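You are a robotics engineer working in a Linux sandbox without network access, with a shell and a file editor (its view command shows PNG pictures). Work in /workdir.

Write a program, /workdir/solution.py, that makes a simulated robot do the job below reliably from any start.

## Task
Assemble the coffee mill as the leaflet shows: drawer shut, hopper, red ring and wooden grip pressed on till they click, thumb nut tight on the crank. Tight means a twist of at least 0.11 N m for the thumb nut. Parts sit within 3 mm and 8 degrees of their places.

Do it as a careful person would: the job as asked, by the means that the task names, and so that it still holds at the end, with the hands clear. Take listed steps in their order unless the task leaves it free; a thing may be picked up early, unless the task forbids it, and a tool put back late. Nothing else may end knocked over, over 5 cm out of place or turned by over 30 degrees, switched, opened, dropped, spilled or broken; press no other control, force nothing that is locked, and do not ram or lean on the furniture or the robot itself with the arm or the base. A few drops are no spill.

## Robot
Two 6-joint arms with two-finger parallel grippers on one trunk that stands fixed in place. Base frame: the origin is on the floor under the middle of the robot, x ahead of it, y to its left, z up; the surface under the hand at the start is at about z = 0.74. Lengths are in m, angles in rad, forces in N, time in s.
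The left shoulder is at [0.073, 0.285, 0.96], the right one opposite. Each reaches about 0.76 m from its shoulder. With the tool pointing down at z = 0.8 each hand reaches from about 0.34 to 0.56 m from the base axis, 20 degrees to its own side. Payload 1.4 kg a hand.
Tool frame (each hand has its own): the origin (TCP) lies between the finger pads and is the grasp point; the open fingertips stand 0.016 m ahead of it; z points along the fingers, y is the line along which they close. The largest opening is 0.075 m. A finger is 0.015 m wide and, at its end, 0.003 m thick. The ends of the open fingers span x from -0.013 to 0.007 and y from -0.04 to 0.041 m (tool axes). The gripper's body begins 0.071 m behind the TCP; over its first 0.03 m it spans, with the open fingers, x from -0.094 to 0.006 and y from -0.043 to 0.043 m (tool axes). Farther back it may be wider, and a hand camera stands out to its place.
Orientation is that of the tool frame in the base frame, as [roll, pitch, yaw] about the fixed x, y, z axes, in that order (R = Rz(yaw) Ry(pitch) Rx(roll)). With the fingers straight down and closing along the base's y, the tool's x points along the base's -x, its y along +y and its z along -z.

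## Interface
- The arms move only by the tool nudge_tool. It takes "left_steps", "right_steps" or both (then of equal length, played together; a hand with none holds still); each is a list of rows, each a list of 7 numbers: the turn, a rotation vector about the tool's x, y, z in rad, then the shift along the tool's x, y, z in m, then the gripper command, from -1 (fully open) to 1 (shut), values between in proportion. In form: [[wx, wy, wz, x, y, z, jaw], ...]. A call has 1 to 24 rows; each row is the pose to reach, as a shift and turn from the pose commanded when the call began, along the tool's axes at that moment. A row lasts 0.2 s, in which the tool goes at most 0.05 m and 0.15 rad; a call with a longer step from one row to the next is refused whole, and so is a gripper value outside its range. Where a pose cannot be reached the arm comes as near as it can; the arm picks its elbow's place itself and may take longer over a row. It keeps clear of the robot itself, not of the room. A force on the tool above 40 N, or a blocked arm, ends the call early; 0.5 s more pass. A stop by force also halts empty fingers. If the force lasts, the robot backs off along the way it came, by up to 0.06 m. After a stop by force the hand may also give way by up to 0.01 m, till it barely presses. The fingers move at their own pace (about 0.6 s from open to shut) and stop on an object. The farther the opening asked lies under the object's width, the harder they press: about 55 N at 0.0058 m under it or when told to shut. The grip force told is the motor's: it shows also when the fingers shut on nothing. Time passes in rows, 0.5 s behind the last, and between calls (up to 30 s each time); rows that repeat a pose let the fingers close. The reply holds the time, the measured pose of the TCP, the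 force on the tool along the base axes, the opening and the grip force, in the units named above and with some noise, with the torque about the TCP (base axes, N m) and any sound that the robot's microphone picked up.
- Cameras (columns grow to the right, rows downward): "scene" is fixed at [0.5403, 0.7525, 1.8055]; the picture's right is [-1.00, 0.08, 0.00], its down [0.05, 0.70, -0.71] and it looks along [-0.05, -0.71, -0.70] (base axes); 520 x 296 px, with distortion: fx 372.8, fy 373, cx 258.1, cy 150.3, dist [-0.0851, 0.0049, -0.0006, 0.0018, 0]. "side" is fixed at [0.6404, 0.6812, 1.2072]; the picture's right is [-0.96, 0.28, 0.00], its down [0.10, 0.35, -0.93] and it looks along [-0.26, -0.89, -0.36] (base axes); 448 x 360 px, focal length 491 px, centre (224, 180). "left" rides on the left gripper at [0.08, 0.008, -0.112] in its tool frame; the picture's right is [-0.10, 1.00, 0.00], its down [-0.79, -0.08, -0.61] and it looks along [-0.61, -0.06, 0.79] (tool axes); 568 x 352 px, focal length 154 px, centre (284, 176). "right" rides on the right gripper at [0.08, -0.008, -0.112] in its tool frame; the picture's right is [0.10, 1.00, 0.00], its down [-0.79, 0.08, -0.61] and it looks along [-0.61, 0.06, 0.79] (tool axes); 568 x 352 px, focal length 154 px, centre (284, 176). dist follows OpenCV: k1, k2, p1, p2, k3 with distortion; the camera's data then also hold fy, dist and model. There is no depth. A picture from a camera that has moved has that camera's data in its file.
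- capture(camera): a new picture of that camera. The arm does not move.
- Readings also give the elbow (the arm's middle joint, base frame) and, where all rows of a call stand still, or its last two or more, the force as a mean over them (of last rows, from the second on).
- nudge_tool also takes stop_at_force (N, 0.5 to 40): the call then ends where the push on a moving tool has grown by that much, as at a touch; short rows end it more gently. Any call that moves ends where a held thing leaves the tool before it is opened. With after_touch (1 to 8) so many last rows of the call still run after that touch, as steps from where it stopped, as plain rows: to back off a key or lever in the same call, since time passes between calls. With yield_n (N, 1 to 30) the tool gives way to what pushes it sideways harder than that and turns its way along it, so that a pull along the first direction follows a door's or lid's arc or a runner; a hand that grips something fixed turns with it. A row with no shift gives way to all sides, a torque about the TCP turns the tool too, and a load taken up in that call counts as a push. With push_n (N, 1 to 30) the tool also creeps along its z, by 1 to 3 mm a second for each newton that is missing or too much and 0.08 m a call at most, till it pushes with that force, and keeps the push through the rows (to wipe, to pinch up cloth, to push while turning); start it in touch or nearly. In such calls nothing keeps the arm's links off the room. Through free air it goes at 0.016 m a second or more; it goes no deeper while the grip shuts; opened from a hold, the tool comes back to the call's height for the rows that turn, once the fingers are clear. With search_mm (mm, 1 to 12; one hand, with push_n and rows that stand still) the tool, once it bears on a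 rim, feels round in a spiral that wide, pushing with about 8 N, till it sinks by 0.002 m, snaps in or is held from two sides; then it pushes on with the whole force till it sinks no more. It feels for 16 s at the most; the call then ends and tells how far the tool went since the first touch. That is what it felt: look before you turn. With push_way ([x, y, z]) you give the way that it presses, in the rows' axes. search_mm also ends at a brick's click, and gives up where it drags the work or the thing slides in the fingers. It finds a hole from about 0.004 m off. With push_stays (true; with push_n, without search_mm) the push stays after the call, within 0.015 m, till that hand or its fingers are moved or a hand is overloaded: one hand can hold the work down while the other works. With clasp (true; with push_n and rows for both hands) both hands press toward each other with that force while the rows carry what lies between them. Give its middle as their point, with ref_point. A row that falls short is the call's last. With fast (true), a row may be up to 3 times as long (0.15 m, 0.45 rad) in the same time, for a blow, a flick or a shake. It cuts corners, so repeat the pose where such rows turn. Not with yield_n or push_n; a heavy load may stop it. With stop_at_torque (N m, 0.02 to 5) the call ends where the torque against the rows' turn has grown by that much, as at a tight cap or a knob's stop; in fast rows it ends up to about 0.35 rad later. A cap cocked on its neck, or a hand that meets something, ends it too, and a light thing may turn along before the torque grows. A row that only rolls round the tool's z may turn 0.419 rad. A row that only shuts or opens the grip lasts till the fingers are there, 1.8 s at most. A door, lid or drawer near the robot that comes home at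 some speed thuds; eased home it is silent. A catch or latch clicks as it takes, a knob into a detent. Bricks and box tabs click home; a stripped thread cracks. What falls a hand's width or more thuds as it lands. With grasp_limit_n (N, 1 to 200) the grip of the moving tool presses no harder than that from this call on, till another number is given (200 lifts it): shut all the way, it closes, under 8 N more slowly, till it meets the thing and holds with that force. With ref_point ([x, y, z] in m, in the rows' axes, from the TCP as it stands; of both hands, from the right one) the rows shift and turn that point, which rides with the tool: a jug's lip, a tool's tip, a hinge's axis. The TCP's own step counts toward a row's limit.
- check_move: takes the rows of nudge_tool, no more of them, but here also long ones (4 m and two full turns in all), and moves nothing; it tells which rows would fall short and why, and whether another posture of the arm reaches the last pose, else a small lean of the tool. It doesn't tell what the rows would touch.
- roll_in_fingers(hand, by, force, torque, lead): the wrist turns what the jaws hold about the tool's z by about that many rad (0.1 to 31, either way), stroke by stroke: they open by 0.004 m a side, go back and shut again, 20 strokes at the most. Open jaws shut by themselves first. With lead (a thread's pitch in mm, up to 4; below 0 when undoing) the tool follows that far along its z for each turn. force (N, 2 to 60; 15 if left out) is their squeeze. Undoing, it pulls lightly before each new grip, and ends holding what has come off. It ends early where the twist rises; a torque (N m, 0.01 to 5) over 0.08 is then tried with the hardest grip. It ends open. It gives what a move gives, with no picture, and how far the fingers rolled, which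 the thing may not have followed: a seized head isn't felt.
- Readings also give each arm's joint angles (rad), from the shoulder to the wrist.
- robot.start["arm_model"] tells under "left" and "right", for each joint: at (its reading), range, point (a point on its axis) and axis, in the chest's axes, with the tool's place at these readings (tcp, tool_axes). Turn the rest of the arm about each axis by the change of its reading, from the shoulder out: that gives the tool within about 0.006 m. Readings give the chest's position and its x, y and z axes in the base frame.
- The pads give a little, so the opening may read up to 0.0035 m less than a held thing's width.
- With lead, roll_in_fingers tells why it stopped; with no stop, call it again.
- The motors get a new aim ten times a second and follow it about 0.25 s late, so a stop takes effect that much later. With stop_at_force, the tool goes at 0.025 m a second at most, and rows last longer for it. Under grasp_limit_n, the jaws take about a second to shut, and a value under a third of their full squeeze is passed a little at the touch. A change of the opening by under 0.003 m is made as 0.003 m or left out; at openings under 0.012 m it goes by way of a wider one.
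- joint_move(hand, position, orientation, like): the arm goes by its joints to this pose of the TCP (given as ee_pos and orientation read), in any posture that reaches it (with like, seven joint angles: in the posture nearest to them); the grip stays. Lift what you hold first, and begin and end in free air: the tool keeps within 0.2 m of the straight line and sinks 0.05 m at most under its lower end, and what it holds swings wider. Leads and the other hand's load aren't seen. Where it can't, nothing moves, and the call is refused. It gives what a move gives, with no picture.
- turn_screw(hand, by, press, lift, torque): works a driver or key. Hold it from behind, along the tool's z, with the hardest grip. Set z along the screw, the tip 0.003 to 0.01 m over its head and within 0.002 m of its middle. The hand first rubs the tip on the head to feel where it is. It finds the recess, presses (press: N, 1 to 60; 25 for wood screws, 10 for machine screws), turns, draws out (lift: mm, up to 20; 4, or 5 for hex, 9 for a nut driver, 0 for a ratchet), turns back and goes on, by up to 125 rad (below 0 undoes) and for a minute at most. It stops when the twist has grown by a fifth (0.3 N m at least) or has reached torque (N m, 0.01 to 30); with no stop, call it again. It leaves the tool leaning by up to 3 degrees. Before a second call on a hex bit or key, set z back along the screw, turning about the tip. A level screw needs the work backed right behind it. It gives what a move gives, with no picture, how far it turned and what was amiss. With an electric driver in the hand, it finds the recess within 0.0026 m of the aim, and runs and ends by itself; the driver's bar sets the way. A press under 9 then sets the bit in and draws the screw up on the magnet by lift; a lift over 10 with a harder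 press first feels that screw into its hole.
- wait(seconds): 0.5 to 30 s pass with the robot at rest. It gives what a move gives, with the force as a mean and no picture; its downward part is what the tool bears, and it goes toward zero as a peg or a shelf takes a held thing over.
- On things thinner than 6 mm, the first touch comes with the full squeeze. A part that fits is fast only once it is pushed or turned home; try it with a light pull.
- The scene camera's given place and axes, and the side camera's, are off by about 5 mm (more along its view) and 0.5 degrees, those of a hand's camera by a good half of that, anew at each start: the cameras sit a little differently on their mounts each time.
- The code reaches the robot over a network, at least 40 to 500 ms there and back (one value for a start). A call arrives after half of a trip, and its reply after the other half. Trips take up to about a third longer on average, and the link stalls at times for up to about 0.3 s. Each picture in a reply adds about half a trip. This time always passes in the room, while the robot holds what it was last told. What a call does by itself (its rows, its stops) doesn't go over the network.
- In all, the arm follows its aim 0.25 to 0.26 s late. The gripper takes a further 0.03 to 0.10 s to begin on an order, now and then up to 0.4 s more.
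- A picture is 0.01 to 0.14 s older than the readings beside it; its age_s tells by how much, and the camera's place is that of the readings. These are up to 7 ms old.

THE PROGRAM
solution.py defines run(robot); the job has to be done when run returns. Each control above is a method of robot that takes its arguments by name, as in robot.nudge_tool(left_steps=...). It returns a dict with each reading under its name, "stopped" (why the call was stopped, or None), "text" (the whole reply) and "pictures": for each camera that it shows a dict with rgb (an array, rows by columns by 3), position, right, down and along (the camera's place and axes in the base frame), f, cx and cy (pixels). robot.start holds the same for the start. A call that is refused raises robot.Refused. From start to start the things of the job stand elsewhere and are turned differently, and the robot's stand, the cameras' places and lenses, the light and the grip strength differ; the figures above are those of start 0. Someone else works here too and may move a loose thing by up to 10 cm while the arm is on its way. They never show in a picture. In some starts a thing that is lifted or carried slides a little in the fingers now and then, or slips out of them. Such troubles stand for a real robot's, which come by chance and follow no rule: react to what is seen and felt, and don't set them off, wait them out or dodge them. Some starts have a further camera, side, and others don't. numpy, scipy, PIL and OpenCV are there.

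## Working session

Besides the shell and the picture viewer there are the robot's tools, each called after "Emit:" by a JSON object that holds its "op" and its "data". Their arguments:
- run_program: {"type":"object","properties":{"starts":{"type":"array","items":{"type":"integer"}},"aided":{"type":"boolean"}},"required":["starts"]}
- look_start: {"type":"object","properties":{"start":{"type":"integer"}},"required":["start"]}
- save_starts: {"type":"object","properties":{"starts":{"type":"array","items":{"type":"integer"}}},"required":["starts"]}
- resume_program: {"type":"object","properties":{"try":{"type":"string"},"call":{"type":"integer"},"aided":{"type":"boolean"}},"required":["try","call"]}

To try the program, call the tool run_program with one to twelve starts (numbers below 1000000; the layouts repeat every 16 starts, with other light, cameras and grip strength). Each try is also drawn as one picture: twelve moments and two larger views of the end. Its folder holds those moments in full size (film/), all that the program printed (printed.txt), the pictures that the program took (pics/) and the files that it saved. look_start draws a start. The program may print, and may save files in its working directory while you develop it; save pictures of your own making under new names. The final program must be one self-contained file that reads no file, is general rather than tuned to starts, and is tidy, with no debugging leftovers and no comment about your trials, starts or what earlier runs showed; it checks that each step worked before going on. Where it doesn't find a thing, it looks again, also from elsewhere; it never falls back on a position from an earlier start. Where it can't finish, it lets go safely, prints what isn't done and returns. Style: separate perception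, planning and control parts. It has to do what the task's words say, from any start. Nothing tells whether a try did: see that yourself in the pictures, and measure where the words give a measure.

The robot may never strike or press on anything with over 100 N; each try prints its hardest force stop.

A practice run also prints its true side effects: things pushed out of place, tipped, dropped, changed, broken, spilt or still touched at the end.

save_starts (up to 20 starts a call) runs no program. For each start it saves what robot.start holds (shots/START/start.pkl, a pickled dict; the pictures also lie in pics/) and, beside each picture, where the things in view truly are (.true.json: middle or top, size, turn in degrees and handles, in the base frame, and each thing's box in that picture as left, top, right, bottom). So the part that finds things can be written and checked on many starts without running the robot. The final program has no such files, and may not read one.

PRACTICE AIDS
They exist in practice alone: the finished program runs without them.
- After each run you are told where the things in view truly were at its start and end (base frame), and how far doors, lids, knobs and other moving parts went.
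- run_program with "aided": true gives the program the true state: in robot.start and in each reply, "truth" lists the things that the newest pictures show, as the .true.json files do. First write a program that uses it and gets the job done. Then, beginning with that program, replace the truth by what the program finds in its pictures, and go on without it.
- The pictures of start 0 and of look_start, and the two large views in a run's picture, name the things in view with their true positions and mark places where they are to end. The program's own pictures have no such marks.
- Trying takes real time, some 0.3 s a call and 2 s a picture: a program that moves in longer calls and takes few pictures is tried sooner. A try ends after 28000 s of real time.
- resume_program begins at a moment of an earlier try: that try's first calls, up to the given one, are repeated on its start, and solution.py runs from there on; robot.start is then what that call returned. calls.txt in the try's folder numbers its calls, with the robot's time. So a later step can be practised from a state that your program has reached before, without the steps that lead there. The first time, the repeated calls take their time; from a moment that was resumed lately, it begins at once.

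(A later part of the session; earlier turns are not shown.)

Emit:
{"op": "run_program", "data": {"starts": [64,65,66,67,68,69,70,103,72,73,74,75]}}

```text
start 64: the program ran to its end; ended at 1404 s after 694 calls; force stops 0; side effects: none; picture: runs/044_start64/film.png
truly, at the start (base frame, m): mill box middle [0.487, -0.109, 0.788], turned -149.0 degrees; grounds drawer middle [0.597, -0.206, 0.762], turned -35.0 degrees; ring burr middle [0.668, 0.031, 0.75], turned -127.0 degrees; burr shaft middle [0.693, -0.119, 0.807], turned -164.0 degrees; crank middle [0.291, -0.205, 0.752], turned 149.0 degrees; bean hopper middle [0.396, -0.322, 0.77], turned -96.0 degrees; grind ring middle [0.39, -0.604, 0.747], turned -175.0 degrees; thumb nut middle [0.427, -0.441, 0.749], turned 17.0 degrees; wooden grip middle [0.38, -0.536, 0.758], turned -66.0 degrees; leaflet middle [0.648, -0.492, 0.873], turned -128.0 degrees
truly, at the end (base frame, m): mill box middle [0.305, -0.018, 0.788], turned 164.0 degrees; grounds drawer middle [0.311, 0.001, 0.772], turned 164.0 degrees; ring burr middle [0.305, -0.018, 0.834], turned 164.0 degrees; burr shaft middle [0.305, -0.018, 0.86], turned 164.0 degrees; crank middle [0.272, -0.01, 0.912], turned 165.0 degrees; bean hopper middle [0.305, -0.018, 0.855], turned 164.0 degrees; grind ring middle [0.304, -0.018, 0.893], turned 149.0 degrees; thumb nut middle [0.304, -0.018, 0.92], turned 111.0 degrees; wooden grip middle [0.237, 0.0, 0.927], turned 129.0 degrees; leaflet middle [0.648, -0.492, 0.873], turned -128.0 degrees
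Setback in trying to fit the ring: the ring isn't where it was
The mill is assembled.

start 65: the program ran to its end; ended at 1364 s after 673 calls; force stops 0; side effects: none; picture: runs/044_start65/film.png
truly, at the start (base frame, m): mill box middle [0.549, 0.094, 0.788], turned 108.0 degrees; grounds drawer middle [0.624, 0.373, 0.762], turned -154.0 degrees; ring burr middle [0.397, 0.391, 0.75], turned -4.0 degrees; burr shaft middle [0.503, 0.229, 0.807], turned -124.0 degrees; crank middle [0.545, -0.169, 0.752], turned -102.0 degrees; bean hopper middle [0.399, 0.238, 0.77], turned -175.0 degrees; grind ring middle [0.682, 0.218, 0.747], turned -58.0 degrees; thumb nut middle [0.497, -0.124, 0.749], turned 78.0 degrees; wooden grip middle [0.367, 0.121, 0.758], turned 4.0 degrees; shaft block middle [0.503, 0.229, 0.751], turned -124.0 degrees
truly, at the end (base frame, m): mill box middle [0.301, -0.004, 0.788], turned 45.0 degrees; grounds drawer middle [0.316, -0.019, 0.772], turned 45.0 degrees; ring burr middle [0.301, -0.004, 0.834], turned -134.0 degrees; burr shaft middle [0.301, -0.005, 0.86], turned 44.0 degrees; crank middle [0.325, 0.02, 0.912], turned 45.0 degrees; bean hopper middle [0.301, -0.004, 0.855], turned 45.0 degrees; grind ring middle [0.302, -0.004, 0.893], turned 87.0 degrees; thumb nut middle [0.302, -0.004, 0.92], turned 22.0 degrees; wooden grip middle [0.351, 0.045, 0.927], turned -69.0 degrees; shaft block middle [0.5, 0.23, 0.751], turned -124.0 degrees
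The mill is assembled.

start 66: the program ran to its end; ended at 1137 s after 541 calls; force stops 0; side effects: none; picture: runs/044_start66/film.png
truly, at the start (base frame, m): mill box middle [0.567, -0.013, 0.788], turned -73.0 degrees; grounds drawer middle [0.462, 0.35, 0.762], turned 167.0 degrees; ring burr middle [0.41, 0.167, 0.75], turned -133.0 degrees; burr shaft middle [0.625, 0.359, 0.807], turned -61.0 degrees; crank middle [0.491, 0.127, 0.752], turned 116.0 degrees; bean hopper middle [0.526, -0.308, 0.77], turned 74.0 degrees; grind ring middle [0.516, 0.232, 0.747], turned -57.0 degrees; thumb nut middle [0.4, 0.024, 0.749], turned 174.0 degrees; wooden grip middle [0.348, 0.086, 0.758], turned -23.0 degrees; shaft block middle [0.625, 0.359, 0.751], turned -61.0 degrees
truly, at the end (base frame, m): mill box middle [0.293, -0.026, 0.788], turned 15.0 degrees; grounds drawer middle [0.299, -0.045, 0.772], turned 15.0 degrees; ring burr middle [0.293, -0.026, 0.834], turned -165.0 degrees; burr shaft middle [0.293, -0.025, 0.86], turned 104.0 degrees; crank middle [0.326, -0.016, 0.912], turned 15.0 degrees; bean hopper middle [0.293, -0.026, 0.855], turned 15.0 degrees; grind ring middle [0.293, -0.025, 0.893], turned 122.0 degrees; thumb nut middle [0.293, -0.025, 0.919], turned -123.0 degrees; wooden grip middle [0.36, -0.007, 0.928], turned -142.0 degrees; shaft block middle [0.621, 0.359, 0.751], turned -61.0 degrees
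The mill is assembled.

start 67: the program ran to its end; ended at 1456 s after 712 calls; force stops 0; side effects: none; picture: runs/044_start67/film.png
truly, at the start (base frame, m): mill box middle [0.625, 0.231, 0.788], turned 75.0 degrees; grounds drawer middle [0.351, 0.198, 0.762], turned -172.0 degrees; ring burr middle [0.456, 0.451, 0.75], turned 19.0 degrees; burr shaft middle [0.583, 0.477, 0.807], turned -115.0 degrees; crank middle [0.377, 0.06, 0.752], turned 30.0 degrees; bean hopper middle [0.759, -0.063, 0.77], turned 65.0 degrees; grind ring middle [0.525, 0.369, 0.747], turned -7.0 degrees; thumb nut middle [0.537, -0.051, 0.749], turned -166.0 degrees; wooden grip middle [0.513, -0.191, 0.758], turned -34.0 degrees; shaft block middle [0.583, 0.477, 0.751], turned -115.0 degrees
truly, at the end (base frame, m): mill box middle [0.308, -0.054, 0.788], turned 45.0 degrees; grounds drawer middle [0.323, -0.068, 0.772], turned 45.0 degrees; ring burr middle [0.309, -0.055, 0.834], turned -135.0 degrees; burr shaft middle [0.309, -0.054, 0.86], turned -135.0 degrees; crank middle [0.333, -0.03, 0.912], turned 45.0 degrees; bean hopper middle [0.308, -0.054, 0.855], turned 45.0 degrees; grind ring middle [0.309, -0.054, 0.893], turned -23.0 degrees; thumb nut middle [0.309, -0.054, 0.92], turned 1.0 degrees; wooden grip middle [0.358, -0.004, 0.927], turned -20.0 degrees; shaft block middle [0.581, 0.477, 0.751], turned -114.0 degrees
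Setback in trying to fit the hopper: the fingers didn't get the hopper
The mill is assembled.

start 68: the program ran to its end; ended at 1289 s after 628 calls; force stops 0; side effects: none; picture: runs/044_start68/film.png
truly, at the start (base frame, m): mill box middle [0.53, -0.003, 0.788], turned -88.0 degrees; grounds drawer middle [0.447, 0.186, 0.762], turned 98.0 degrees; ring burr middle [0.46, 0.307, 0.75], turned -115.0 degrees; burr shaft middle [0.614, 0.134, 0.807], turned -106.0 degrees; crank middle [0.44, -0.232, 0.752], turned 106.0 degrees; bean hopper middle [0.577, -0.263, 0.77], turned 98.0 degrees; grind ring middle [0.354, -0.082, 0.747], turned 65.0 degrees; thumb nut middle [0.745, -0.33, 0.749], turned -114.0 degrees; wooden grip middle [0.417, 0.023, 0.758], turned 68.0 degrees
truly, at the end (base frame, m): mill box middle [0.304, 0.025, 0.788], turned 165.0 degrees; grounds drawer middle [0.31, 0.045, 0.772], turned 165.0 degrees; ring burr middle [0.305, 0.024, 0.834], turned 166.0 degrees; burr shaft middle [0.304, 0.025, 0.86], turned 165.0 degrees; crank middle [0.27, 0.033, 0.912], turned 166.0 degrees; bean hopper middle [0.304, 0.025, 0.855], turned 165.0 degrees; grind ring middle [0.304, 0.025, 0.893], turned 67.0 degrees; thumb nut middle [0.303, 0.025, 0.92], turned -22.0 degrees; wooden grip middle [0.236, 0.042, 0.928], turned -171.0 degrees; shaft block middle [0.61, 0.133, 0.751], turned -106.0 degrees
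Setback in trying to fit the crank: stopped in row 7 (right hand): the held thing left the tool; the commanded pose is now the measured one
Setback in trying to tighten the nut: stopped in row 5 (right hand): the held thing left the tool; the commanded pose is now the measured one
The mill is assembled.

start 69: the program ran to its end; ended at 1577 s after 696 calls; force stops 0; side effects: none; picture: runs/044_start69/film.png
truly, at the start (base frame, m): mill box middle [0.532, 0.043, 0.788], turned -91.0 degrees; grounds drawer middle [0.517, 0.198, 0.762], turned -86.0 degrees; ring burr middle [0.33, -0.008, 0.75], turned 116.0 degrees; burr shaft middle [0.527, 0.306, 0.807], turned -102.0 degrees; crank middle [0.523, -0.221, 0.752], turned 78.0 degrees; bean hopper middle [0.628, -0.089, 0.77], turned 97.0 degrees; grind ring middle [0.642, 0.105, 0.747], turned 147.0 degrees; thumb nut middle [0.38, -0.208, 0.749], turned -2.0 degrees; wooden grip middle [0.415, -0.097, 0.758], turned 103.0 degrees; shaft block middle [0.527, 0.306, 0.751], turned -102.0 degrees
truly, at the end (base frame, m): mill box middle [0.3, 0.004, 0.788], turned 164.0 degrees; grounds drawer middle [0.306, 0.024, 0.772], turned 164.0 degrees; ring burr middle [0.3, 0.004, 0.834], turned 165.0 degrees; burr shaft middle [0.3, 0.004, 0.86], turned -17.0 degrees; bean hopper middle [0.3, 0.004, 0.855], turned 164.0 degrees; grind ring middle [0.3, 0.004, 0.893], turned -156.0 degrees; thumb nut middle [0.299, 0.004, 0.92], turned -90.0 degrees; wooden grip middle [0.232, 0.022, 0.927], turned -138.0 degrees; shaft block middle [0.523, 0.306, 0.751], turned -102.0 degrees
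Setback in trying to fit the hopper: the hopper isn't as it was
Setback in trying to fit the ring: stopped in row 5 (left hand): the held thing left the tool; the commanded pose is now the measured one
The mill is assembled.

start 70: the program ran to its end; ended at 1413 s after 674 calls; force stops 0; side effects: none; picture: runs/044_start70/film.png
truly, at the start (base frame, m): mill box middle [0.517, -0.078, 0.788], turned -88.0 degrees; grounds drawer middle [0.46, 0.073, 0.762], turned 75.0 degrees; ring burr middle [0.652, 0.258, 0.75], turned -145.0 degrees; burr shaft middle [0.657, 0.11, 0.807], turned -107.0 degrees; crank middle [0.361, -0.063, 0.752], turned -76.0 degrees; bean hopper middle [0.609, -0.22, 0.77], turned 109.0 degrees; grind ring middle [0.323, -0.196, 0.747], turned 166.0 degrees; thumb nut middle [0.483, -0.33, 0.749], turned -76.0 degrees; wooden grip middle [0.563, -0.362, 0.758], turned -155.0 degrees
truly, at the end (base frame, m): mill box middle [0.308, 0.079, 0.788], turned 163.0 degrees; ring burr middle [0.308, 0.079, 0.834], turned 163.0 degrees; burr shaft middle [0.308, 0.079, 0.86], turned 163.0 degrees; crank middle [0.275, 0.088, 0.912], turned 163.0 degrees; bean hopper middle [0.308, 0.079, 0.855], turned -17.0 degrees; grind ring middle [0.308, 0.079, 0.893], turned 119.0 degrees; thumb nut middle [0.308, 0.079, 0.919], turned -53.0 degrees; wooden grip middle [0.241, 0.099, 0.928], turned 127.0 degrees; shaft block middle [0.653, 0.111, 0.751], turned -107.0 degrees
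Setback in trying to fit the hopper: the hopper isn't where it was
The mill is assembled.

start 103: the program ran to its end; ended at 1718 s after 733 calls; force stops 0; side effects: none; picture: runs/044_start103/film.png
truly, at the start (base frame, m): mill box middle [0.494, -0.118, 0.788], turned 152.0 degrees; grounds drawer middle [0.769, -0.125, 0.762], turned -127.0 degrees; ring burr middle [0.665, -0.245, 0.75], turned 32.0 degrees; burr shaft middle [0.669, -0.043, 0.807], turned -124.0 degrees; crank middle [0.547, -0.311, 0.752], turned -71.0 degrees; bean hopper middle [0.338, -0.38, 0.77], turned 135.0 degrees; grind ring middle [0.45, -0.273, 0.747], turned 33.0 degrees; thumb nut middle [0.464, -0.548, 0.749], turned -58.0 degrees; wooden grip middle [0.56, -0.416, 0.758], turned -158.0 degrees
truly, at the end (base frame, m): mill box middle [0.324, -0.024, 0.788], turned 135.0 degrees; grounds drawer middle [0.339, -0.01, 0.772], turned 135.0 degrees; ring burr middle [0.323, -0.024, 0.834], turned 134.0 degrees; burr shaft middle [0.323, -0.024, 0.86], turned 40.0 degrees; crank middle [0.299, 0.0, 0.912], turned 136.0 degrees; bean hopper middle [0.324, -0.024, 0.855], turned 135.0 degrees; grind ring middle [0.323, -0.023, 0.893], turned -161.0 degrees; thumb nut middle [0.323, -0.023, 0.92], turned -90.0 degrees; wooden grip middle [0.273, 0.025, 0.928], turned -24.0 degrees
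Setback in trying to shut the drawer: no grasp for the drawer where it was
Setback in trying to shut the drawer: no grasp for the drawer where it was
The mill is assembled.

start 72: the program ran to its end; ended at 1338 s after 625 calls; force stops 0; side effects: none; picture: runs/044_start72/film.png
truly, at the start (base frame, m): mill box middle [0.637, 0.136, 0.788], turned 117.0 degrees; grounds drawer middle [0.378, 0.17, 0.762], turned -179.0 degrees; ring burr middle [0.417, 0.397, 0.75], turned -132.0 degrees; burr shaft middle [0.67, 0.292, 0.807], turned -82.0 degrees; crank middle [0.379, -0.004, 0.752], turned 103.0 degrees; bean hopper middle [0.515, -0.042, 0.77], turned -45.0 degrees; grind ring middle [0.509, 0.159, 0.747], turned 137.0 degrees; thumb nut middle [0.609, -0.173, 0.749], turned -37.0 degrees; wooden grip middle [0.391, -0.12, 0.758], turned 161.0 degrees
truly, at the end (base frame, m): mill box middle [0.298, -0.001, 0.788], turned 120.0 degrees; grounds drawer middle [0.316, 0.008, 0.772], turned 120.0 degrees; ring burr middle [0.298, -0.002, 0.834], turned 119.0 degrees; burr shaft middle [0.298, -0.001, 0.86], turned -64.0 degrees; crank middle [0.281, 0.028, 0.912], turned 120.0 degrees; bean hopper middle [0.298, -0.001, 0.855], turned -60.0 degrees; grind ring middle [0.298, -0.001, 0.893], turned -166.0 degrees; thumb nut middle [0.298, -0.001, 0.92], turned -172.0 degrees; wooden grip middle [0.263, 0.06, 0.927], turned -125.0 degrees; shaft block middle [0.665, 0.29, 0.751], turned -82.0 degrees
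The mill is assembled.

start 73: the program ran to its end; ended at 1250 s after 391 calls; force stops 0; side effects: none; picture: runs/044_start73/film.png
truly, at the start (base frame, m): mill box middle [0.539, 0.009, 0.788], turned 121.0 degrees; grounds drawer middle [0.502, 0.298, 0.762], turned -49.0 degrees; ring burr middle [0.671, 0.034, 0.75], turned 177.0 degrees; burr shaft middle [0.522, 0.175, 0.807], turned -59.0 degrees; crank middle [0.585, -0.373, 0.752], turned -86.0 degrees; bean hopper middle [0.515, -0.228, 0.77], turned -59.0 degrees; grind ring middle [0.348, -0.022, 0.747], turned -157.0 degrees; thumb nut middle [0.537, -0.352, 0.749], turned 48.0 degrees; wooden grip middle [0.334, -0.178, 0.758], turned -51.0 degrees; shaft block middle [0.522, 0.175, 0.751], turned -59.0 degrees
truly, at the end (base frame, m): mill box middle [0.303, 0.079, 0.788], turned -165.0 degrees; grounds drawer middle [0.364, 0.301, 0.762], turned 150.0 degrees; ring burr middle [0.671, 0.034, 0.75], turned 177.0 degrees; burr shaft middle [0.522, 0.175, 0.807], turned -59.0 degrees; crank middle [0.585, -0.373, 0.752], turned -86.0 degrees; bean hopper middle [0.515, -0.228, 0.77], turned -59.0 degrees; grind ring middle [0.348, -0.022, 0.747], turned -157.0 degrees; thumb nut middle [0.537, -0.352, 0.749], turned 48.0 degrees; wooden grip middle [0.334, -0.178, 0.758], turned -51.0 degrees; shaft block middle [0.522, 0.175, 0.751], turned -59.0 degrees
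Setback in trying to shut the drawer: the drawer sticks
Setback in trying to shut the drawer: the drawer sticks
Setback in trying to shut the drawer: the drawer sticks
Setback in trying to shut the drawer: the drawer sticks
Setback in trying to shut the drawer: the drawer sticks
Setback in trying to shut the drawer: the drawer sticks
Setback in trying to shut the drawer: the drawer sticks
Setback in trying to shut the drawer: the drawer sticks
Setback in trying to shut the drawer: the drawer sticks
Setback in trying to shut the drawer: the drawer sticks
Setback in trying to shut the drawer: the drawer sticks
Setback in trying to shut the drawer: the drawer sticks
Not done: shut the drawer, fit the burr, fit the shaft, fit the hopper, fit the ring, fit the crank, tighten the nut, put the grip on, press the grip home, point the crank

start 74: the program ran to its end; ended at 1382 s after 587 calls; force stops 0; side effects: none; picture: runs/044_start74/film.png
truly, at the start (base frame, m): mill box middle [0.56, -0.125, 0.788], turned -154.0 degrees; grounds drawer middle [0.548, 0.047, 0.762], turned -102.0 degrees; ring burr middle [0.454, 0.274, 0.75], turned 26.0 degrees; burr shaft middle [0.571, 0.18, 0.807], turned -56.0 degrees; crank middle [0.321, -0.292, 0.752], turned -64.0 degrees; bean hopper middle [0.367, -0.149, 0.77], turned -149.0 degrees; grind ring middle [0.427, -0.292, 0.747], turned -83.0 degrees; thumb nut middle [0.493, -0.253, 0.749], turned 135.0 degrees; wooden grip middle [0.598, -0.326, 0.758], turned 41.0 degrees; shaft block middle [0.571, 0.18, 0.751], turned -56.0 degrees
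truly, at the end (base frame, m): mill box middle [0.306, 0.0, 0.788], turned 165.0 degrees; grounds drawer middle [0.311, 0.02, 0.772], turned 165.0 degrees; ring burr middle [0.306, 0.0, 0.834], turned -15.0 degrees; burr shaft middle [0.306, 0.0, 0.86], turned -16.0 degrees; crank middle [0.273, 0.008, 0.912], turned 165.0 degrees; bean hopper middle [0.306, 0.0, 0.855], turned 165.0 degrees; grind ring middle [0.306, 0.0, 0.893], turned 48.0 degrees; thumb nut middle [0.305, 0.0, 0.92], turned 20.0 degrees; wooden grip middle [0.238, 0.018, 0.927], turned -156.0 degrees; shaft block middle [0.568, 0.181, 0.751], turned -56.0 degrees
The mill is assembled.

start 75: the program ran to its end; ended at 1224 s after 582 calls; force stops 0; side effects: none; picture: runs/044_start75/film.png
truly, at the start (base frame, m): mill box middle [0.611, -0.013, 0.788], turned -170.0 degrees; grounds drawer middle [0.356, -0.156, 0.762], turned -95.0 degrees; ring burr middle [0.412, -0.005, 0.75], turned -34.0 degrees; burr shaft middle [0.508, 0.209, 0.807], turned -106.0 degrees; crank middle [0.477, -0.037, 0.752], turned 90.0 degrees; bean hopper middle [0.538, -0.374, 0.77], turned 108.0 degrees; grind ring middle [0.719, -0.283, 0.747], turned 69.0 degrees; thumb nut middle [0.386, -0.245, 0.749], turned 68.0 degrees; wooden grip middle [0.507, -0.215, 0.758], turned -133.0 degrees; shaft block middle [0.508, 0.209, 0.751], turned -106.0 degrees
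truly, at the end (base frame, m): mill box middle [0.303, -0.001, 0.788], turned 164.0 degrees; grounds drawer middle [0.308, 0.019, 0.772], turned 164.0 degrees; ring burr middle [0.303, -0.001, 0.834], turned -16.0 degrees; burr shaft middle [0.302, -0.001, 0.86], turned -17.0 degrees; crank middle [0.269, 0.008, 0.912], turned 164.0 degrees; bean hopper middle [0.303, -0.001, 0.855], turned 164.0 degrees; grind ring middle [0.302, -0.001, 0.893], turned -153.0 degrees; thumb nut middle [0.302, -0.001, 0.919], turned 6.0 degrees; wooden grip middle [0.235, 0.018, 0.928], turned 122.0 degrees; shaft block middle [0.506, 0.209, 0.751], turned -106.0 degrees
The mill is assembled.
```

```bash
cd /workdir; ls runs/044_start73 runs/044_start73/pics | head -80; wc -l runs/044_start73/calls.txt; sed -n 40,110p runs/044_start73/calls.txt | cut -c1-150
```

```text
runs/044_start73:
calls.txt
film
film.png
pics
printed.txt
solution.py

runs/044_start73/pics:
000_left.json
000_left.png
000_right.json
000_right.png
000_scene.json
000_scene.png
000_side.json
000_side.png
005_left.json
005_left.png
006_scene.json
006_scene.png
008_left.json
008_left.png
011_left.json
011_left.png
013_left.json
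013_left.png
014_scene.json
014_scene.png
018_right.json
018_right.png
019_scene.json
019_scene.png
021_right.json
021_right.png
024_right.json
024_right.png
026_right.json
026_right.png
027_scene.json
027_scene.png
029_scene.json
029_scene.png
030_side.json
030_side.png
031_left.json
031_left.png
032_right.json
032_right.png
035_right.json
035_right.png
037_right.json
037_right.png
048_right.json
048_right.png
051_right.json
051_right.png
060_right.json
060_right.png
065_left.json
065_left.png
069_left.json
069_left.png
077_left.json
077_left.png
079_left.json
079_left.png
088_left.json
088_left.png
091_left.json
091_left.png
095_left.json
095_left.png
101_left.json
101_left.png
105_left.json
105_left.png
107_left.json
107_left.png
108_left.json
391 runs/044_start73/calls.txt
40 93.0 s capture
41 97.6 s nudge_tool
42 98.0 s capture
43 102.2 s nudge_tool
44 103.8 s nudge_tool
45 105.9 s nudge_tool
46 107.5 s nudge_tool
47 108.9 s nudge_tool
48 111.0 s nudge_tool
49 111.3 s capture
50 116.3 s nudge_tool
51 118.0 s nudge_tool
52 120.6 s nudge_tool
53 121.0 s capture
54 125.1 s nudge_tool
55 127.0 s nudge_tool
56 127.4 s capture
57 131.4 s nudge_tool
58 132.9 s nudge_tool
59 134.5 s nudge_tool
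60 136.3 s nudge_tool
61 140.2 s nudge_tool
62 140.5 s capture
63 143.7 s nudge_tool
64 144.0 s capture
65 148.2 s nudge_tool
66 150.1 s nudge_tool
67 152.2 s nudge_tool
68 153.9 s nudge_tool
69 155.3 s nudge_tool
70 157.3 s nudge_tool
71 157.7 s capture
72 161.9 s nudge_tool
73 165.6 s nudge_tool
74 166.0 s capture
75 170.1 s nudge_tool
76 171.9 s nudge_tool
77 172.2 s capture
78 176.2 s nudge_tool
79 177.7 s nudge_tool
80 179.3 s nudge_tool
81 181.1 s nudge_tool
82 181.4 s capture
83 187.5 s nudge_tool
84 192.2 s nudge_tool
85 192.5 s capture
86 196.9 s nudge_tool
87 197.2 s capture
88 198.8 s capture
89 203.4 s nudge_tool
90 207.2 s nudge_tool
91 211.0 s nudge_tool
92 214.9 s nudge_tool
93 215.3 s capture
94 217.4 s nudge_tool
95 219.9 s nudge_tool
96 225.6 s nudge_tool
97 231.2 s nudge_tool
98 236.8 s nudge_tool
99 242.5 s nudge_tool
100 245.0 s nudge_tool
101 250.7 s nudge_tool
102 256.4 s nudge_tool
103 262.1 s nudge_tool
104 267.7 s nudge_tool
105 269.1 s nudge_tool
106 271.1 s nudge_tool
107 272.7 s nudge_tool
108 276.4 s nudge_tool
109 280.6 s nudge_tool
110 281.1 s capture
```

View /workdir/runs/044_start73/film.png

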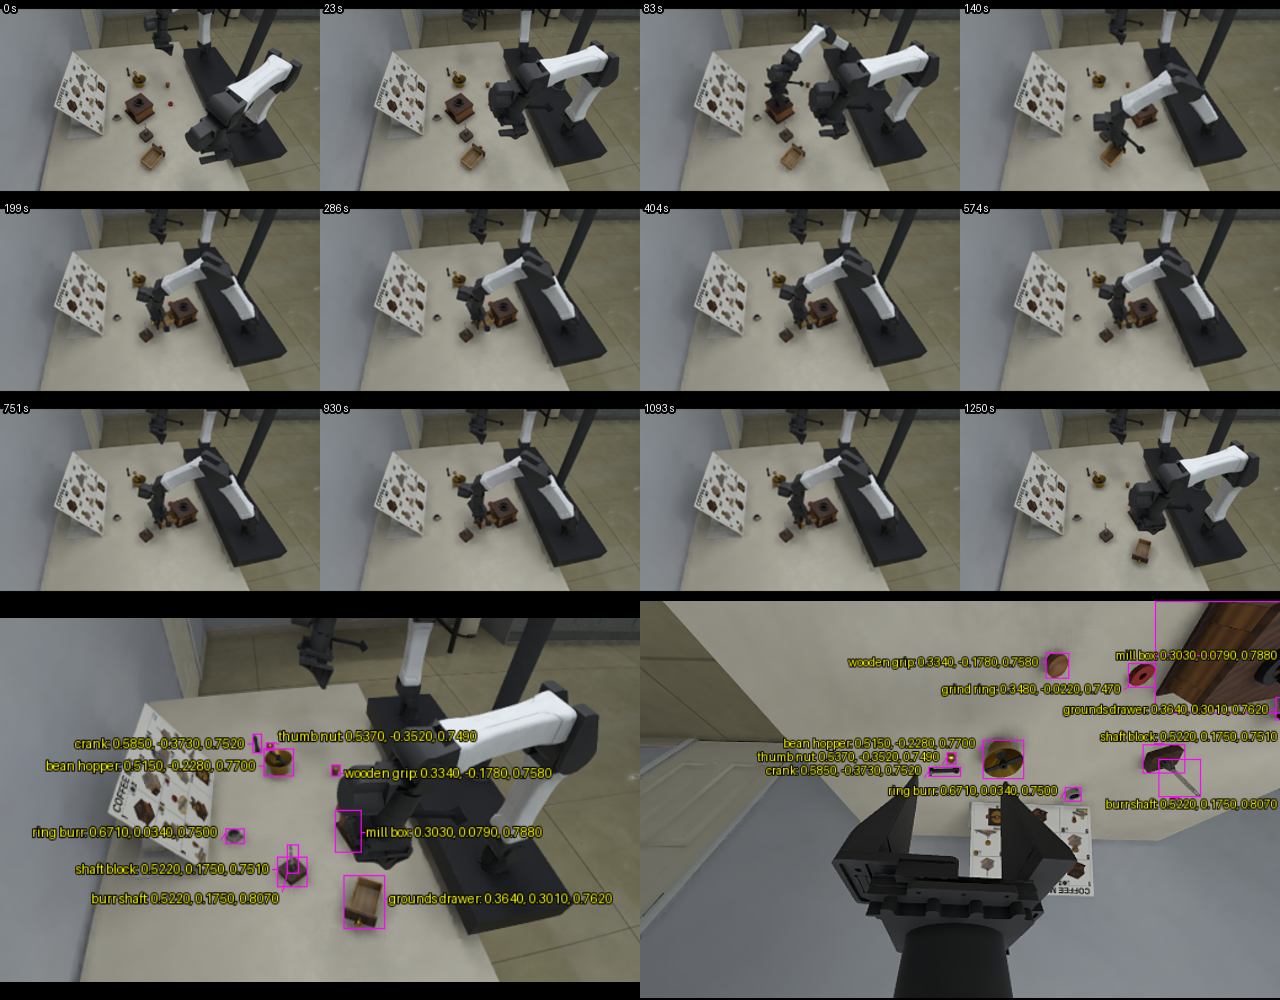

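```bash
cd /workdir && cat src/d_finding.py
```

```text
# ======================================================================================
# Perception: finding things by their colours
# ======================================================================================

Find = namedtuple("Find", "score pose")
SEARCH_YAWS = {"box": range(0, 90, 10), "drawer": range(0, 360, 15), "hopper": range(0, 180, 15),
               "stand": range(0, 90, 15), "crank": range(0, 360, 12), "burr": range(0, 180, 15)}
PATCH_STEPS, DRAWING = np.arange(-30, 31) / 14, np.s_[12:-12, 12:-12]


def disc(radius):
    return cv2.getStructuringElement(cv2.MORPH_ELLIPSE, (2 * radius + 1,) * 2)


def correlate(image, pattern):
    return cv2.matchTemplate(image.astype(np.float32), pattern.astype(np.float32), cv2.TM_CCORR)


class Patch:
    """The piece of a view round one spot, to be compared with drawings of a thing."""

    def __init__(self, view, centre, radius, others):
        self.eye, self.centre = view.pose[:3, 3], centre
        axes = limb_pose(self.eye, centre)[:3, :2]
        self.points = centre + radius * np.stack(np.meshgrid(PATCH_STEPS, PATCH_STEPS), -1) @ axes.T
        cell = norm(np.diff(view.project(self.points[30, 30:32]), axis=0))[0] + 1e-6
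        self.blur = np.hypot(0.7, min(0.7 / cell, 3))
        self.free = view.shows(self.points, others)
        self.worth = self.free[20:41, 20:41].mean() ** 2 * min(cell, 1.5)
        self.seen = colour_code(cv2.GaussianBlur(view.tints_at(self.points), (0, 0), 0.7)) * self.free[..., None]

    def compare(self, bodies):
        """How much of the colours these bodies explain (1: all, 0: as much as bare table), and after what shift."""
        rays = unit(self.points[DRAWING] - self.eye)
        material = cast(bodies, self.eye, rays.reshape(-1, 3))[1].reshape(rays.shape[:2])
        drawn = colour_code(cv2.GaussianBlur(TINT[material], (0, 0), self.blur))
        near = cv2.dilate((material != TABLE).astype(np.uint8), disc(4))
        power = (drawn ** 2).sum(-1)
        gain = 2 * correlate(self.seen, drawn) - correlate((self.seen ** 2).sum(-1), near)
        scores = gain / (0.85 * correlate(self.free, power) + 0.15 * power.sum() + 1e-6)
        row, column = np.unravel_index(scores.argmax(), scores.shape)
        ray = self.points[row + 18, column + 18] - self.eye
        return scores.max(), self.eye + ray * (self.centre[2] - self.eye[2]) / min(ray[2], -1e-3) - self.centre


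class Streaks:
    """The lines in some views that no known thing accounts for. The shiny shaft has no colour to go by, but is one."""

    # Marks along and beside the shaft (mm), and how much a line there speaks for it.
    ALONG, BESIDE, WEIGHT = np.transpose([
        *((z, 0, 1) for z in (4, 50, 64, 78, 92, 106, 119)), (-12, 0, -1), (134, 0, -1),
        *((z, y, weight) for z, weight in ((27, 0.7), (96, -0.7)) for y in (-10, 10))])

    def __init__(self, views, things):
        self.grains = {}
        for view in views:
            pixels = np.stack(np.meshgrid(*(np.arange(1, size, 3) for size in view.size)), -1)
            free = cast(things + view.robot, view.pose[:3, 3], view.rays(pixels.reshape(-1, 2)))[2] < 0
            free = cv2.erode(cv2.resize(free.reshape(pixels.shape[:2]).astype(np.float32), tuple(view.size)), disc(4))
            self.grains[view] = np.dstack([view.grain * free[..., None], free])

    def at(self, view, points):
        """Grain and weight at these points; nearer views count for more."""
        seen = cv2.remap(self.grains[view], view.project(points).astype(np.float32), None, cv2.INTER_LINEAR)
        return seen * np.minimum(view.focal[0] / norm(points - view.pose[:3, 3]) / 450, 1)[..., None] ** 2

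    def strength(self, points):
        seen = [self.at(view, points) for view in self.grains]
        return sum(norm(s[..., :2]) for s in seen) / (sum(s[..., 2] for s in seen) + 0.5)

    def scores(self, poses):
        """How well the shaft shows as a line in each of these poses (1: plainly). One view counts for little."""
        axis, counts = apply(poses, np.outer(self.ALONG * MM, UP)), []
        for view in self.grains:
            beside = unit(np.cross(poses[:, :3, 2], axis[:, 0] - view.pose[:3, 3]))
            seen = self.at(view, axis + self.BESIDE[:, None] * MM * beside[:, None])
            x, y = unit(np.diff(view.project(axis[:, :2]), axis=1)).transpose(2, 0, 1)
            along = np.maximum(seen[..., 0] * (x * x - y * y) + seen[..., 1] * 2 * x * y, 0)
            counts.append([along @ self.WEIGHT, seen[..., 2] @ self.WEIGHT.clip(0)])
        counts = np.array(counts)
        shown, possible = counts.sum(0) - 0.7 * np.take_along_axis(counts, counts[:, :1].argmax(0)[None], 0)[0]
        return 1.7 * shown / (possible + 2)


class Finder:
    """Finds the table, the leaflet and things whose place isn't known."""

    def __init__(self, world):
        self.world = world

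    def votes(self, views, height):
        """For each cell over the table: in how many views it is bare, and in how many something unknown is there."""
        points, bare, taken = TABLE_GRID + height * UP, 0, 0
        for view in views:
            shown, plain = view.shows(points, self.world.thing_bodies()), is_bare(view.tints_at(points))
            bare, taken = bare + (shown & plain), taken + (shown & ~plain)
        return bare, taken

    def map_table(self, views):
        bare, taken = self.votes(views, 0)
        _, labels = cv2.connectedComponents(cv2.morphologyEx((bare > taken).astype(np.uint8), cv2.MORPH_OPEN, disc(3)))
        top = np.pad(labels == np.bincount(labels[labels > 0], minlength=2).argmax(), 40).astype(np.uint8)
        self.world.table = cv2.erode(cv2.dilate(top, disc(30)), disc(33))[40:-40, 40:-40] > 0

    def trim_table(self, views):
        """A wall may have the table's colour: cuts the map along every long, straight edge beyond all things."""
        world = self.world
        shown = np.array([view.shows(TABLE_GRID, world.thing_bodies()) for view in views])
        strange = sum(norm(colour_code(view.tints_at(TABLE_GRID))).clip(0, 0.5) * part
                      for view, part in zip(views, shown))
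        slopes = np.stack(np.gradient(cv2.GaussianBlur(strange / shown.sum(0).clip(1), (0, 0), 1)), -1)
        cells = cv2.erode(shown.any(0).astype(np.uint8), disc(4)) > 0
        places = np.array([BETWEEN_ARMS, *(world.pose(name)[:2, 3] for name in world.known)])
        edges = []
        for way in rot_z(np.arange(360) * DEG)[:, :2, 0]:
            start = (places @ way).max() + 5 * CELL
            beyond = np.round((TABLE_GRID[cells, :2] @ way - start) / CELL).astype(int)
            lengths = np.bincount(beyond.clip(0), (slopes[cells] @ way / 0.015 - 1).clip(0, 1) * (beyond > 0) * CELL)
            sharp = lengths - (np.roll(lengths, 4) + np.roll(lengths, -4)) / 2
            edges.append((sharp.max(), way, start + sharp.argmax() * CELL))
        for length, way, distance in edges:
            if length >= max(0.4, *(other for other, other_way, _ in edges if way @ other_way > 0.8)):
                world.table &= TABLE_GRID[..., :2] @ way < distance - 15 * MM

    def find_leaflet(self, views):
        """Looks for the place at which its pictures are dark and the gaps between them light."""
        rows = [np.array(row) for row in LEAFLET_PICTURES]
        marks = np.vstack(rows + [(row[1:] + row[:-1]) / 2 + [0, 12] for row in rows])
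        signs = np.where(np.arange(len(marks)) < sum(map(len, rows)), 1, -1.5)
        marks = np.c_[marks, np.zeros(len(marks))] * MM @ LEAFLET_SLOPE.T

        def best_of(direction, distance, turn):
            places = pose(rot_z(direction)) @ pose(rot_z(turn - np.pi / 2),
                                                   np.outer(distance, [1, 0, 0]) + TABLE_Z * UP)
            scores = np.zeros(len(places))
            for some in batches(np.arange(len(places)), 20000):
                for view in views:
                    tints = view.tints_at(apply(places[some], marks))
                    scores[some] += np.clip(2.5 * (0.9 - tints[..., 2]), 0, 1) @ signs
            k = scores.argmax()
            return scores[k], places[k], (direction[k], distance[k], turn[k])

        found = best_of(*grid(np.arange(-1.3, 1.3, 0.025), np.arange(0.5, 1, 0.02), np.arange(-0.6, 0.61, 0.1)))[2]
        fine = np.linspace(-1, 1, 11)
        score, place, _ = best_of(*grid(*(at + span * fine for at, span in zip(found, (0.03, 0.03, 0.12)))))
        self.world.fixtures = [Body(LEAFLET, place, None)] if score > 3 * len(views) else []

    def spots(self, views):
        """The middles of unknown things on the table, and how thick each is."""
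        bare, taken = self.votes(views, 8 * MM)
        thickness = cv2.distanceTransform((taken > 1.5 * bare).astype(np.uint8), cv2.DIST_L2, 5)
        thickness = cv2.GaussianBlur(thickness, (0, 0), 1.5)
        in_reach = np.min([norm(TABLE_GRID[..., :2] - ARM_BASE[hand][:2]) for hand in HANDS], axis=0) < 0.82
        peaks = (thickness >= cv2.dilate(thickness, disc(4))) & (thickness > 0.3) & self.world.table & in_reach
        return TABLE_GRID[peaks], thickness[peaks] * CELL

    def weigh(self, name, views, poses):
        """The best of these poses for a thing and its riders, shifted to where the best views show it."""
        world, shape = self.world, SHAPES[name]
        group = world.group(name)
        riders = [(SHAPES[other], inv(world.pose(name)) @ world.pose(other)) for other in group]
        centre = apply(poses, shape.middle[None]).mean((0, 1))
        patches = [Patch(view, centre, shape.radius, world.thing_bodies(group)) for view in views]
        patches = sorted([p for p in patches if p.worth > 0.03], key=lambda p: -p.worth)[:4]
        if not patches:
            return Find(np.nan, poses[0])
        worth = np.array([p.worth for p in patches])
        results = [[p.compare([(s, T @ on) for s, on in riders]) for p in patches] for T in poses]
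        scores = np.array([[max(score, -0.5) for score, _ in row] for row in results]) @ worth / worth.sum()
        best = scores.argmax()
        return Find(scores[best], shift(np.median([way for _, way in results[best]], axis=0)) @ poses[best])

    def search(self, name, views, rest):
        """The likeliest poses of a thing that rests on the table in this way, the best first."""
        shape = SHAPES[name]
        yaws = np.array(range(0, 360, 15) if np.sin(rest.lean) > 0.1 else SEARCH_YAWS.get(name, [0])) * DEG
        rests = resting(name, rest.lean, rest.spins)

        def best_at(spot, yaws, rests):
            return self.weigh(name, views, np.vstack([pose(rot_z(yaws), [*spot[:2], TABLE_Z]) @ T for T in rests]))

        def ranked(finds):
            return sorted([find for find in finds if find.score > 0], key=lambda find: -find.score)

        rough = ranked(best_at(spot, yaws[::2], rests[:1]) for spot, thickness in zip(*self.spots(views))
                       if 0.25 * shape.half[:2].min() < thickness + 2 * MM < 1.3 * shape.radius)
        return ranked(best_at(apply(find.pose, shape.middle), yaws, rests) for find in rough[:3])

    def search_shaft(self, views):
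        """The likeliest poses of the dropped shaft: back in its stand, lying, or leaning with either end."""
        shape, things, random = SHAPES["shaft"], self.world.thing_bodies(), np.random.default_rng(0)
        streaks, in_stand = Streaks(views, things), self.world.pose("stand") @ SHAFT_IN_STAND

        def poses(x, y, yaw, lean):
            R = rot_z(yaw) @ rot_y(lean)
            return pose(R, np.c_[np.c_[x, y] - 75 * MM * R[:, :2, 2], TABLE_Z + foot_height("shaft", R)])

        finds = [Find(streaks.scores(in_stand[None])[0] + 0.15, in_stand)]
        for lean, leans in ((RESTS["shaft"][1].lean, False), (60 * DEG, True), (80 * DEG, True), (109 * DEG, True)):
            strength = (streaks.strength(TABLE_GRID + apply(resting("shaft", lean), 75 * MM * UP) * UP)
                        * self.world.table)
            cell, yaw = grid(strength.argsort(None)[-250:], np.arange(0, 360, 4) * DEG)
            guesses = np.c_[TABLE_GRID.reshape(-1, 3)[cell.astype(int), :2], yaw, np.full(len(yaw), lean)]
            guesses = guesses[streaks.scores(poses(*guesses.T)).argsort()[-600:]]
            for scatter in np.outer([1, 0.8, 0.5, 0.3, 0], [6 * MM, 6 * MM, 3 * DEG, 3 * DEG * leans]):
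                tried = poses(*guesses.T)
                gap = gaps([(shape, tried)], things, 30 * MM)
                scores = streaks.scores(tried) - 30 * np.maximum(-gap, gap * leans)
                guesses = (np.repeat(guesses[scores.argsort()[-15:]], 40, axis=0)
                           + scatter * random.normal(size=(600, 4)))
            finds.append(Find(scores.max(), tried[scores.argmax()]))
        return finds

    def search_all(self, name, views, each=3):
        """The likeliest poses for each way in which a thing can rest."""
        if name == "shaft":
            return self.search_shaft(views)
        return [find for rest in RESTS[name] for find in self.search(name, views, rest)[:each]]

    def outline_scores(self, name, views, poses):
        """For each of these poses of a thing: how much of its outline is seen, less what is missed."""
        world, group = self.world, self.world.group(name)
        others, scores = world.thing_bodies(group), np.zeros(len(poses))
        for (k, T), view in itertools.product(enumerate(poses), views):
            bodies = [Body(SHAPES[part], T @ inv(world.pose(name)) @ world.pose(part), None) for part in group]
            line = outline(view, bodies + others + view.robot, range(len(group)))
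            if len(line.pixels):
                offset, clarity = find_edges(view, line, np.full(len(line.pixels), 2.5))
                scores[k] += (clarity / (1 + (offset / 2) ** 2) - 0.25).sum()
        return scores

    def best_turn(self, name, views, turns, margin=0.0, droop=0.0):
        """The turn about its axis in which a thing's outline is best seen. `margin` favours the first."""
        poses = self.world.pose(name) @ pose(rot_z(turns) @ rot_y(droop))
        scores = self.outline_scores(name, views, poses)
        scores = (2 * scores + np.roll(scores, 1) + np.roll(scores, -1)) / 4
        return poses[scores.argmax() if scores.max() > scores[0] + margin else 0]

    def quarter_turn(self, views):
        """The turn that the box's pose needs for its front to be the side with the dark opening."""
        box, turns = self.world.pose("box"), pose(rot_z(np.arange(4) * np.pi / 2))
        marks = np.array([(-15, -54.5, 42), (0, -54.5, 42), (15, -54.5, 42), (-44, -54.5, 36), (44, -54.5, 36)]) * MM
        points, darkness = apply(box @ turns, marks), np.zeros(4)
        for view in views:
            faced = -((box @ turns)[:, :3, 1] * unit(view.pose[:3, 3] - points[:, 1])).sum(1) > 0.35
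            faced &= view.shows(points, self.world.thing_bodies(["box"])).all(1)
            light = np.log(view.tints_at(points)[..., 0] + 0.05)
            darkness += faced * (light[:, 3:].min(1) - light[:, :3].mean(1) - 0.15)
        return turns[darkness.argmax()]


# ======================================================================================
# Perception: looking
# ======================================================================================

HARDLY_SEEN, SURELY_SEEN, CHANCE_EDGES = 0.4, 0.7, 5
POSSIBLE, LIKELY, PLAIN, CERTAIN = 0.45, 0.6, 0.7, 0.8
LANDMARKS, SMALL_THINGS = ("box", "hopper", "drawer"), ("stand", "ring", "nut", "grip", "crank", "burr", "shaft")


class Lookout:
    """Takes pictures and keeps the belief in step with them."""

    def __init__(self, robot, world):
        self.robot, self.world, self.finder = robot, world, Finder(world)
        self.fixed_cameras = [name for name in world.cameras if name not in HANDS]
        self.matches = {}

    def shoot(self, *cameras):
        return [View(name, self.robot.capture(camera=name)["pictures"][name], self.world.readings) for name in cameras]

    def look(self, *cameras):
        """Follows the known things in new pictures, also if they have slid a little; forgets those that are gone."""
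        world, views = self.world, self.shoot(*cameras)
        before = world.save()
        self.matches = world.follow(views)
        for name in SHAPES:
            if self.matches.get(name, 1) < SURELY_SEEN and (world.holder(name) or name in world.loose()):
                unmoved = world.save()
                world.restore(before)
                world.loosen(name, spread(3, 4, 5, 5) if world.holder(name) else spread(6, 0, 0, 6))
                loosened, matches = world.save(), world.follow(views)
                if matches.get(name, 0) > max(self.matches[name] + 0.12, 0.6):
                    before, self.matches = loosened, matches
                else:
                    world.restore(unmoved)
        for name in world.loose():
            if self.matches.get(name, 1) < HARDLY_SEEN and self.is_gone(name, views):
                world.forget(name)
        return views

    def match(self, name, unseen=1.0):
        """How well the last look showed the outline of a thing, or of what rides on it."""
        return max((self.matches[part] for part in self.world.group(name) if part in self.matches), default=unseen)

    def near_views(self, name, views):
        """The views that show the thing's place large and free, the largest first."""
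        world, shape = self.world, SHAPES[name]
        centre, others = apply(world.pose(name), shape.middle[None]), world.thing_bodies(world.group(name))
        marks = apply(world.pose(name), shape.feelers)
        sizes = {view: view.focal[0] * shape.radius / norm(view.pose[:3, 3] - centre[0]) for view in views
                 if view.covers(view.project(centre), 20)[0] and view.shows(marks, others).mean() > 0.5}
        return dict(sorted(sizes.items(), key=lambda item: -item[1]))

    def is_gone(self, name, views):
        if max(self.near_views(name, views).values(), default=0) < 11:
            return False
        place = self.world.pose(name)
        find = self.finder.weigh(name, views, place[None])
        return self.matches[name] < 0.2 or find.score < 0.25 or norm(find.pose[:3, 3] - place[:3, 3]) > 6 * MM

    def mend_spin(self, name, views, margin=0.0):
        """Only lugs, bridge or pin tell which way a part points: tries the other ways. True if one is better."""
        frame = self.world.things[name]
        if name == "crank":
            change = pose(rot_z(np.pi), [CRANK_LENGTH * MM, 0, 0])
            as_it_is, end_for_end = self.finder.outline_scores(name, views, [frame.pose, frame.pose @ change])
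            turned = end_for_end > as_it_is + CHANCE_EDGES
        elif name in TWO_ENDED:
            best = self.finder.best_turn(name, views, np.arange(0, 180, 6) * DEG, margin)
            change = pose(rot_z(wrap(yaw_of(inv(frame.pose) @ best), np.pi)))
            turned = abs(yaw_of(change)) > 9 * DEG
        else:
            return False
        if turned:
            frame.value = frame.value @ change
            self.world.loosen(name, np.r_[0, 0, 0, 5 * DEG * np.abs(frame.value[:3, 2])])
            self.review(views)
        return turned

    def review(self, views):
        """Fits the belief to earlier pictures; tells how well each thing matched in most of them."""
        now, matches = self.world.readings, {}
        for view in views:
            self.world.take_readings(view.readings)
            for name, match in self.world.follow([view]).items():
                matches.setdefault(name, []).append(match)
        self.world.take_readings(now)
        return {name: np.median(values) for name, values in matches.items()}

    def take_stock(self, views):
        """First bearings. The big things are found in single pictures, and line the cameras up for the rest."""
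        world, finder = self.world, self.finder
        world.put("shaft", SHAFT_IN_STAND, spread(0.5, 0.3, 0.7, 3), world.things["stand"])
        world.forget("stand")
        self.review(views)
        finder.map_table(views)
        for name in LANDMARKS:
            best, source = Find(POSSIBLE, None), None
            for view in views:
                for find in finder.search(name, [view], RESTS[name][0])[:1] if best.score < CERTAIN else []:
                    best, source = (find, view) if find.score > best.score else (best, source)
            if source:
                world.put(name, best.pose, spread(8, 0.1, 0.02, 8))
                if self.review([source] + views).get(name, 0) < WELL_SEEN:
                    world.forget(name)
        finder.find_leaflet(views)
        finder.map_table(views)
        self.face_box(views)
        self.locate(views, LIKELY, upright=True)
        finder.trim_table(views)

    def face_box(self, views):
        if "box" in self.world.known:
            self.world.things["box"].value = self.world.pose("box") @ self.finder.quarter_turn(views)

    def locate(self, views, least, upright=False):
        """Looks for the missing things in these pictures."""
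        world = self.world
        for name in LANDMARKS + SMALL_THINGS:
            if name in world.missing():
                finds = (self.finder.search(name, views, RESTS[name][0]) if upright
                         else self.finder.search_all(name, views))
                unfound = world.save()
                best, belief = least, unfound
                for find in sorted(finds, key=lambda find: -find.score)[:5]:
                    if (find.score + 1) / 2 > best:
                        score = self.try_find(name, views, find)
                        best, belief = (score, world.save()) if score > best else (best, belief)
                        world.restore(unfound)
                world.restore(belief)

    def try_find(self, name, views, find):
        """Believes the thing to be where its colours are; tells how well colours and outline agree with that."""
        world, place, lean = self.world, find.pose, np.sin(lean_of(find.pose))
        if name in ("box", "stand"):
            turn = yaw_of(world.pose(name)) - yaw_of(place)
            place = place @ pose(rot_z(turn - wrap(turn, np.pi / 2)))
        world.put(name, place, spread(5, 0.1 + 0.8 * lean, 0.02 + 6 * lean, 8))
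        near = list(self.near_views(name, views))[:5]
        self.review(near[::-1])
        self.mend_spin(name, near[:2])
        match = self.review(near[:3]).get(name, find.score)
        return (find.score + match) / 2 - 0.05 * (lean_of(place) > 0.1) if match > HARDLY_SEEN else 0

    def reconsider(self, name, views):
        """Tries the ways in which a part may lie, also end for end, and keeps that whose outline is best seen."""
        world, finder = self.world, self.finder
        self.review(views)
        places = [world.pose(name)]
        world.forget(name)
        unfound = world.save()
        beliefs = {CHANCE_EDGES: unfound}
        places += [find.pose for find in finder.search_all(name, views, 1) if find.score > 0.2]
        for place in places:
            pivot = shift(apply(place, SHAPES[name].middle))
            for turn in (0, np.pi) if name == "crank" or np.sin(lean_of(place)) > 0.1 else (0,):
                world.restore(unfound)
                self.try_find(name, views, Find(0, pivot @ pose(rot_z(turn)) @ inv(pivot) @ place))
                beliefs[finder.outline_scores(name, views, [world.pose(name)])[0]] = world.save()
        world.restore(beliefs[max(beliefs)])
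```

```bash
cd /workdir && cat mont.py | head -30; python - <<'E'
import cv2,glob,numpy as np
fs=['000_scene','000_side','006_scene','029_scene','030_side','005_left','008_left','011_left','013_left','035_right','048_right','088_left']
ims=[]
for f in fs:
    im=cv2.imread(f'runs/044_start73/pics/{f}.png'); im=cv2.resize(im,(520,322)); cv2.putText(im,f,(5,15),0,.5,(0,255,255),1); ims.append(im)
cv2.imwrite('v/m.png',np.vstack([np.hstack(ims[i:i+3]) for i in range(0,12,3)]))
E
```

```text
import sys,cv2,numpy as np,glob
def mont(ims,out,cols,scale=1,crop=None,labels=None,gamma=1.0):
    o=[]
    for k,i in enumerate(ims):
        if isinstance(i,str): i=cv2.imread(i)
        if crop: i=i[crop[1]:crop[3],crop[0]:crop[2]]
        if gamma!=1: i=(255*(i/255.)**gamma).astype(np.uint8)
        i=cv2.resize(i,None,fx=scale,fy=scale,interpolation=cv2.INTER_CUBIC)
        if labels: cv2.putText(i,str(labels[k]),(3,14),0,0.45,(255,0,255),1)
        o.append(i)
    H=max(i.shape[0] for i in o);W=max(i.shape[1] for i in o)
    o=[cv2.copyMakeBorder(i,0,H-i.shape[0],0,W-i.shape[1],0) for i in o]
    while len(o)%cols: o.append(o[0]*0)
    cv2.imwrite(out,np.vstack([np.hstack(o[i:i+cols]) for i in range(0,len(o),cols)]))
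```

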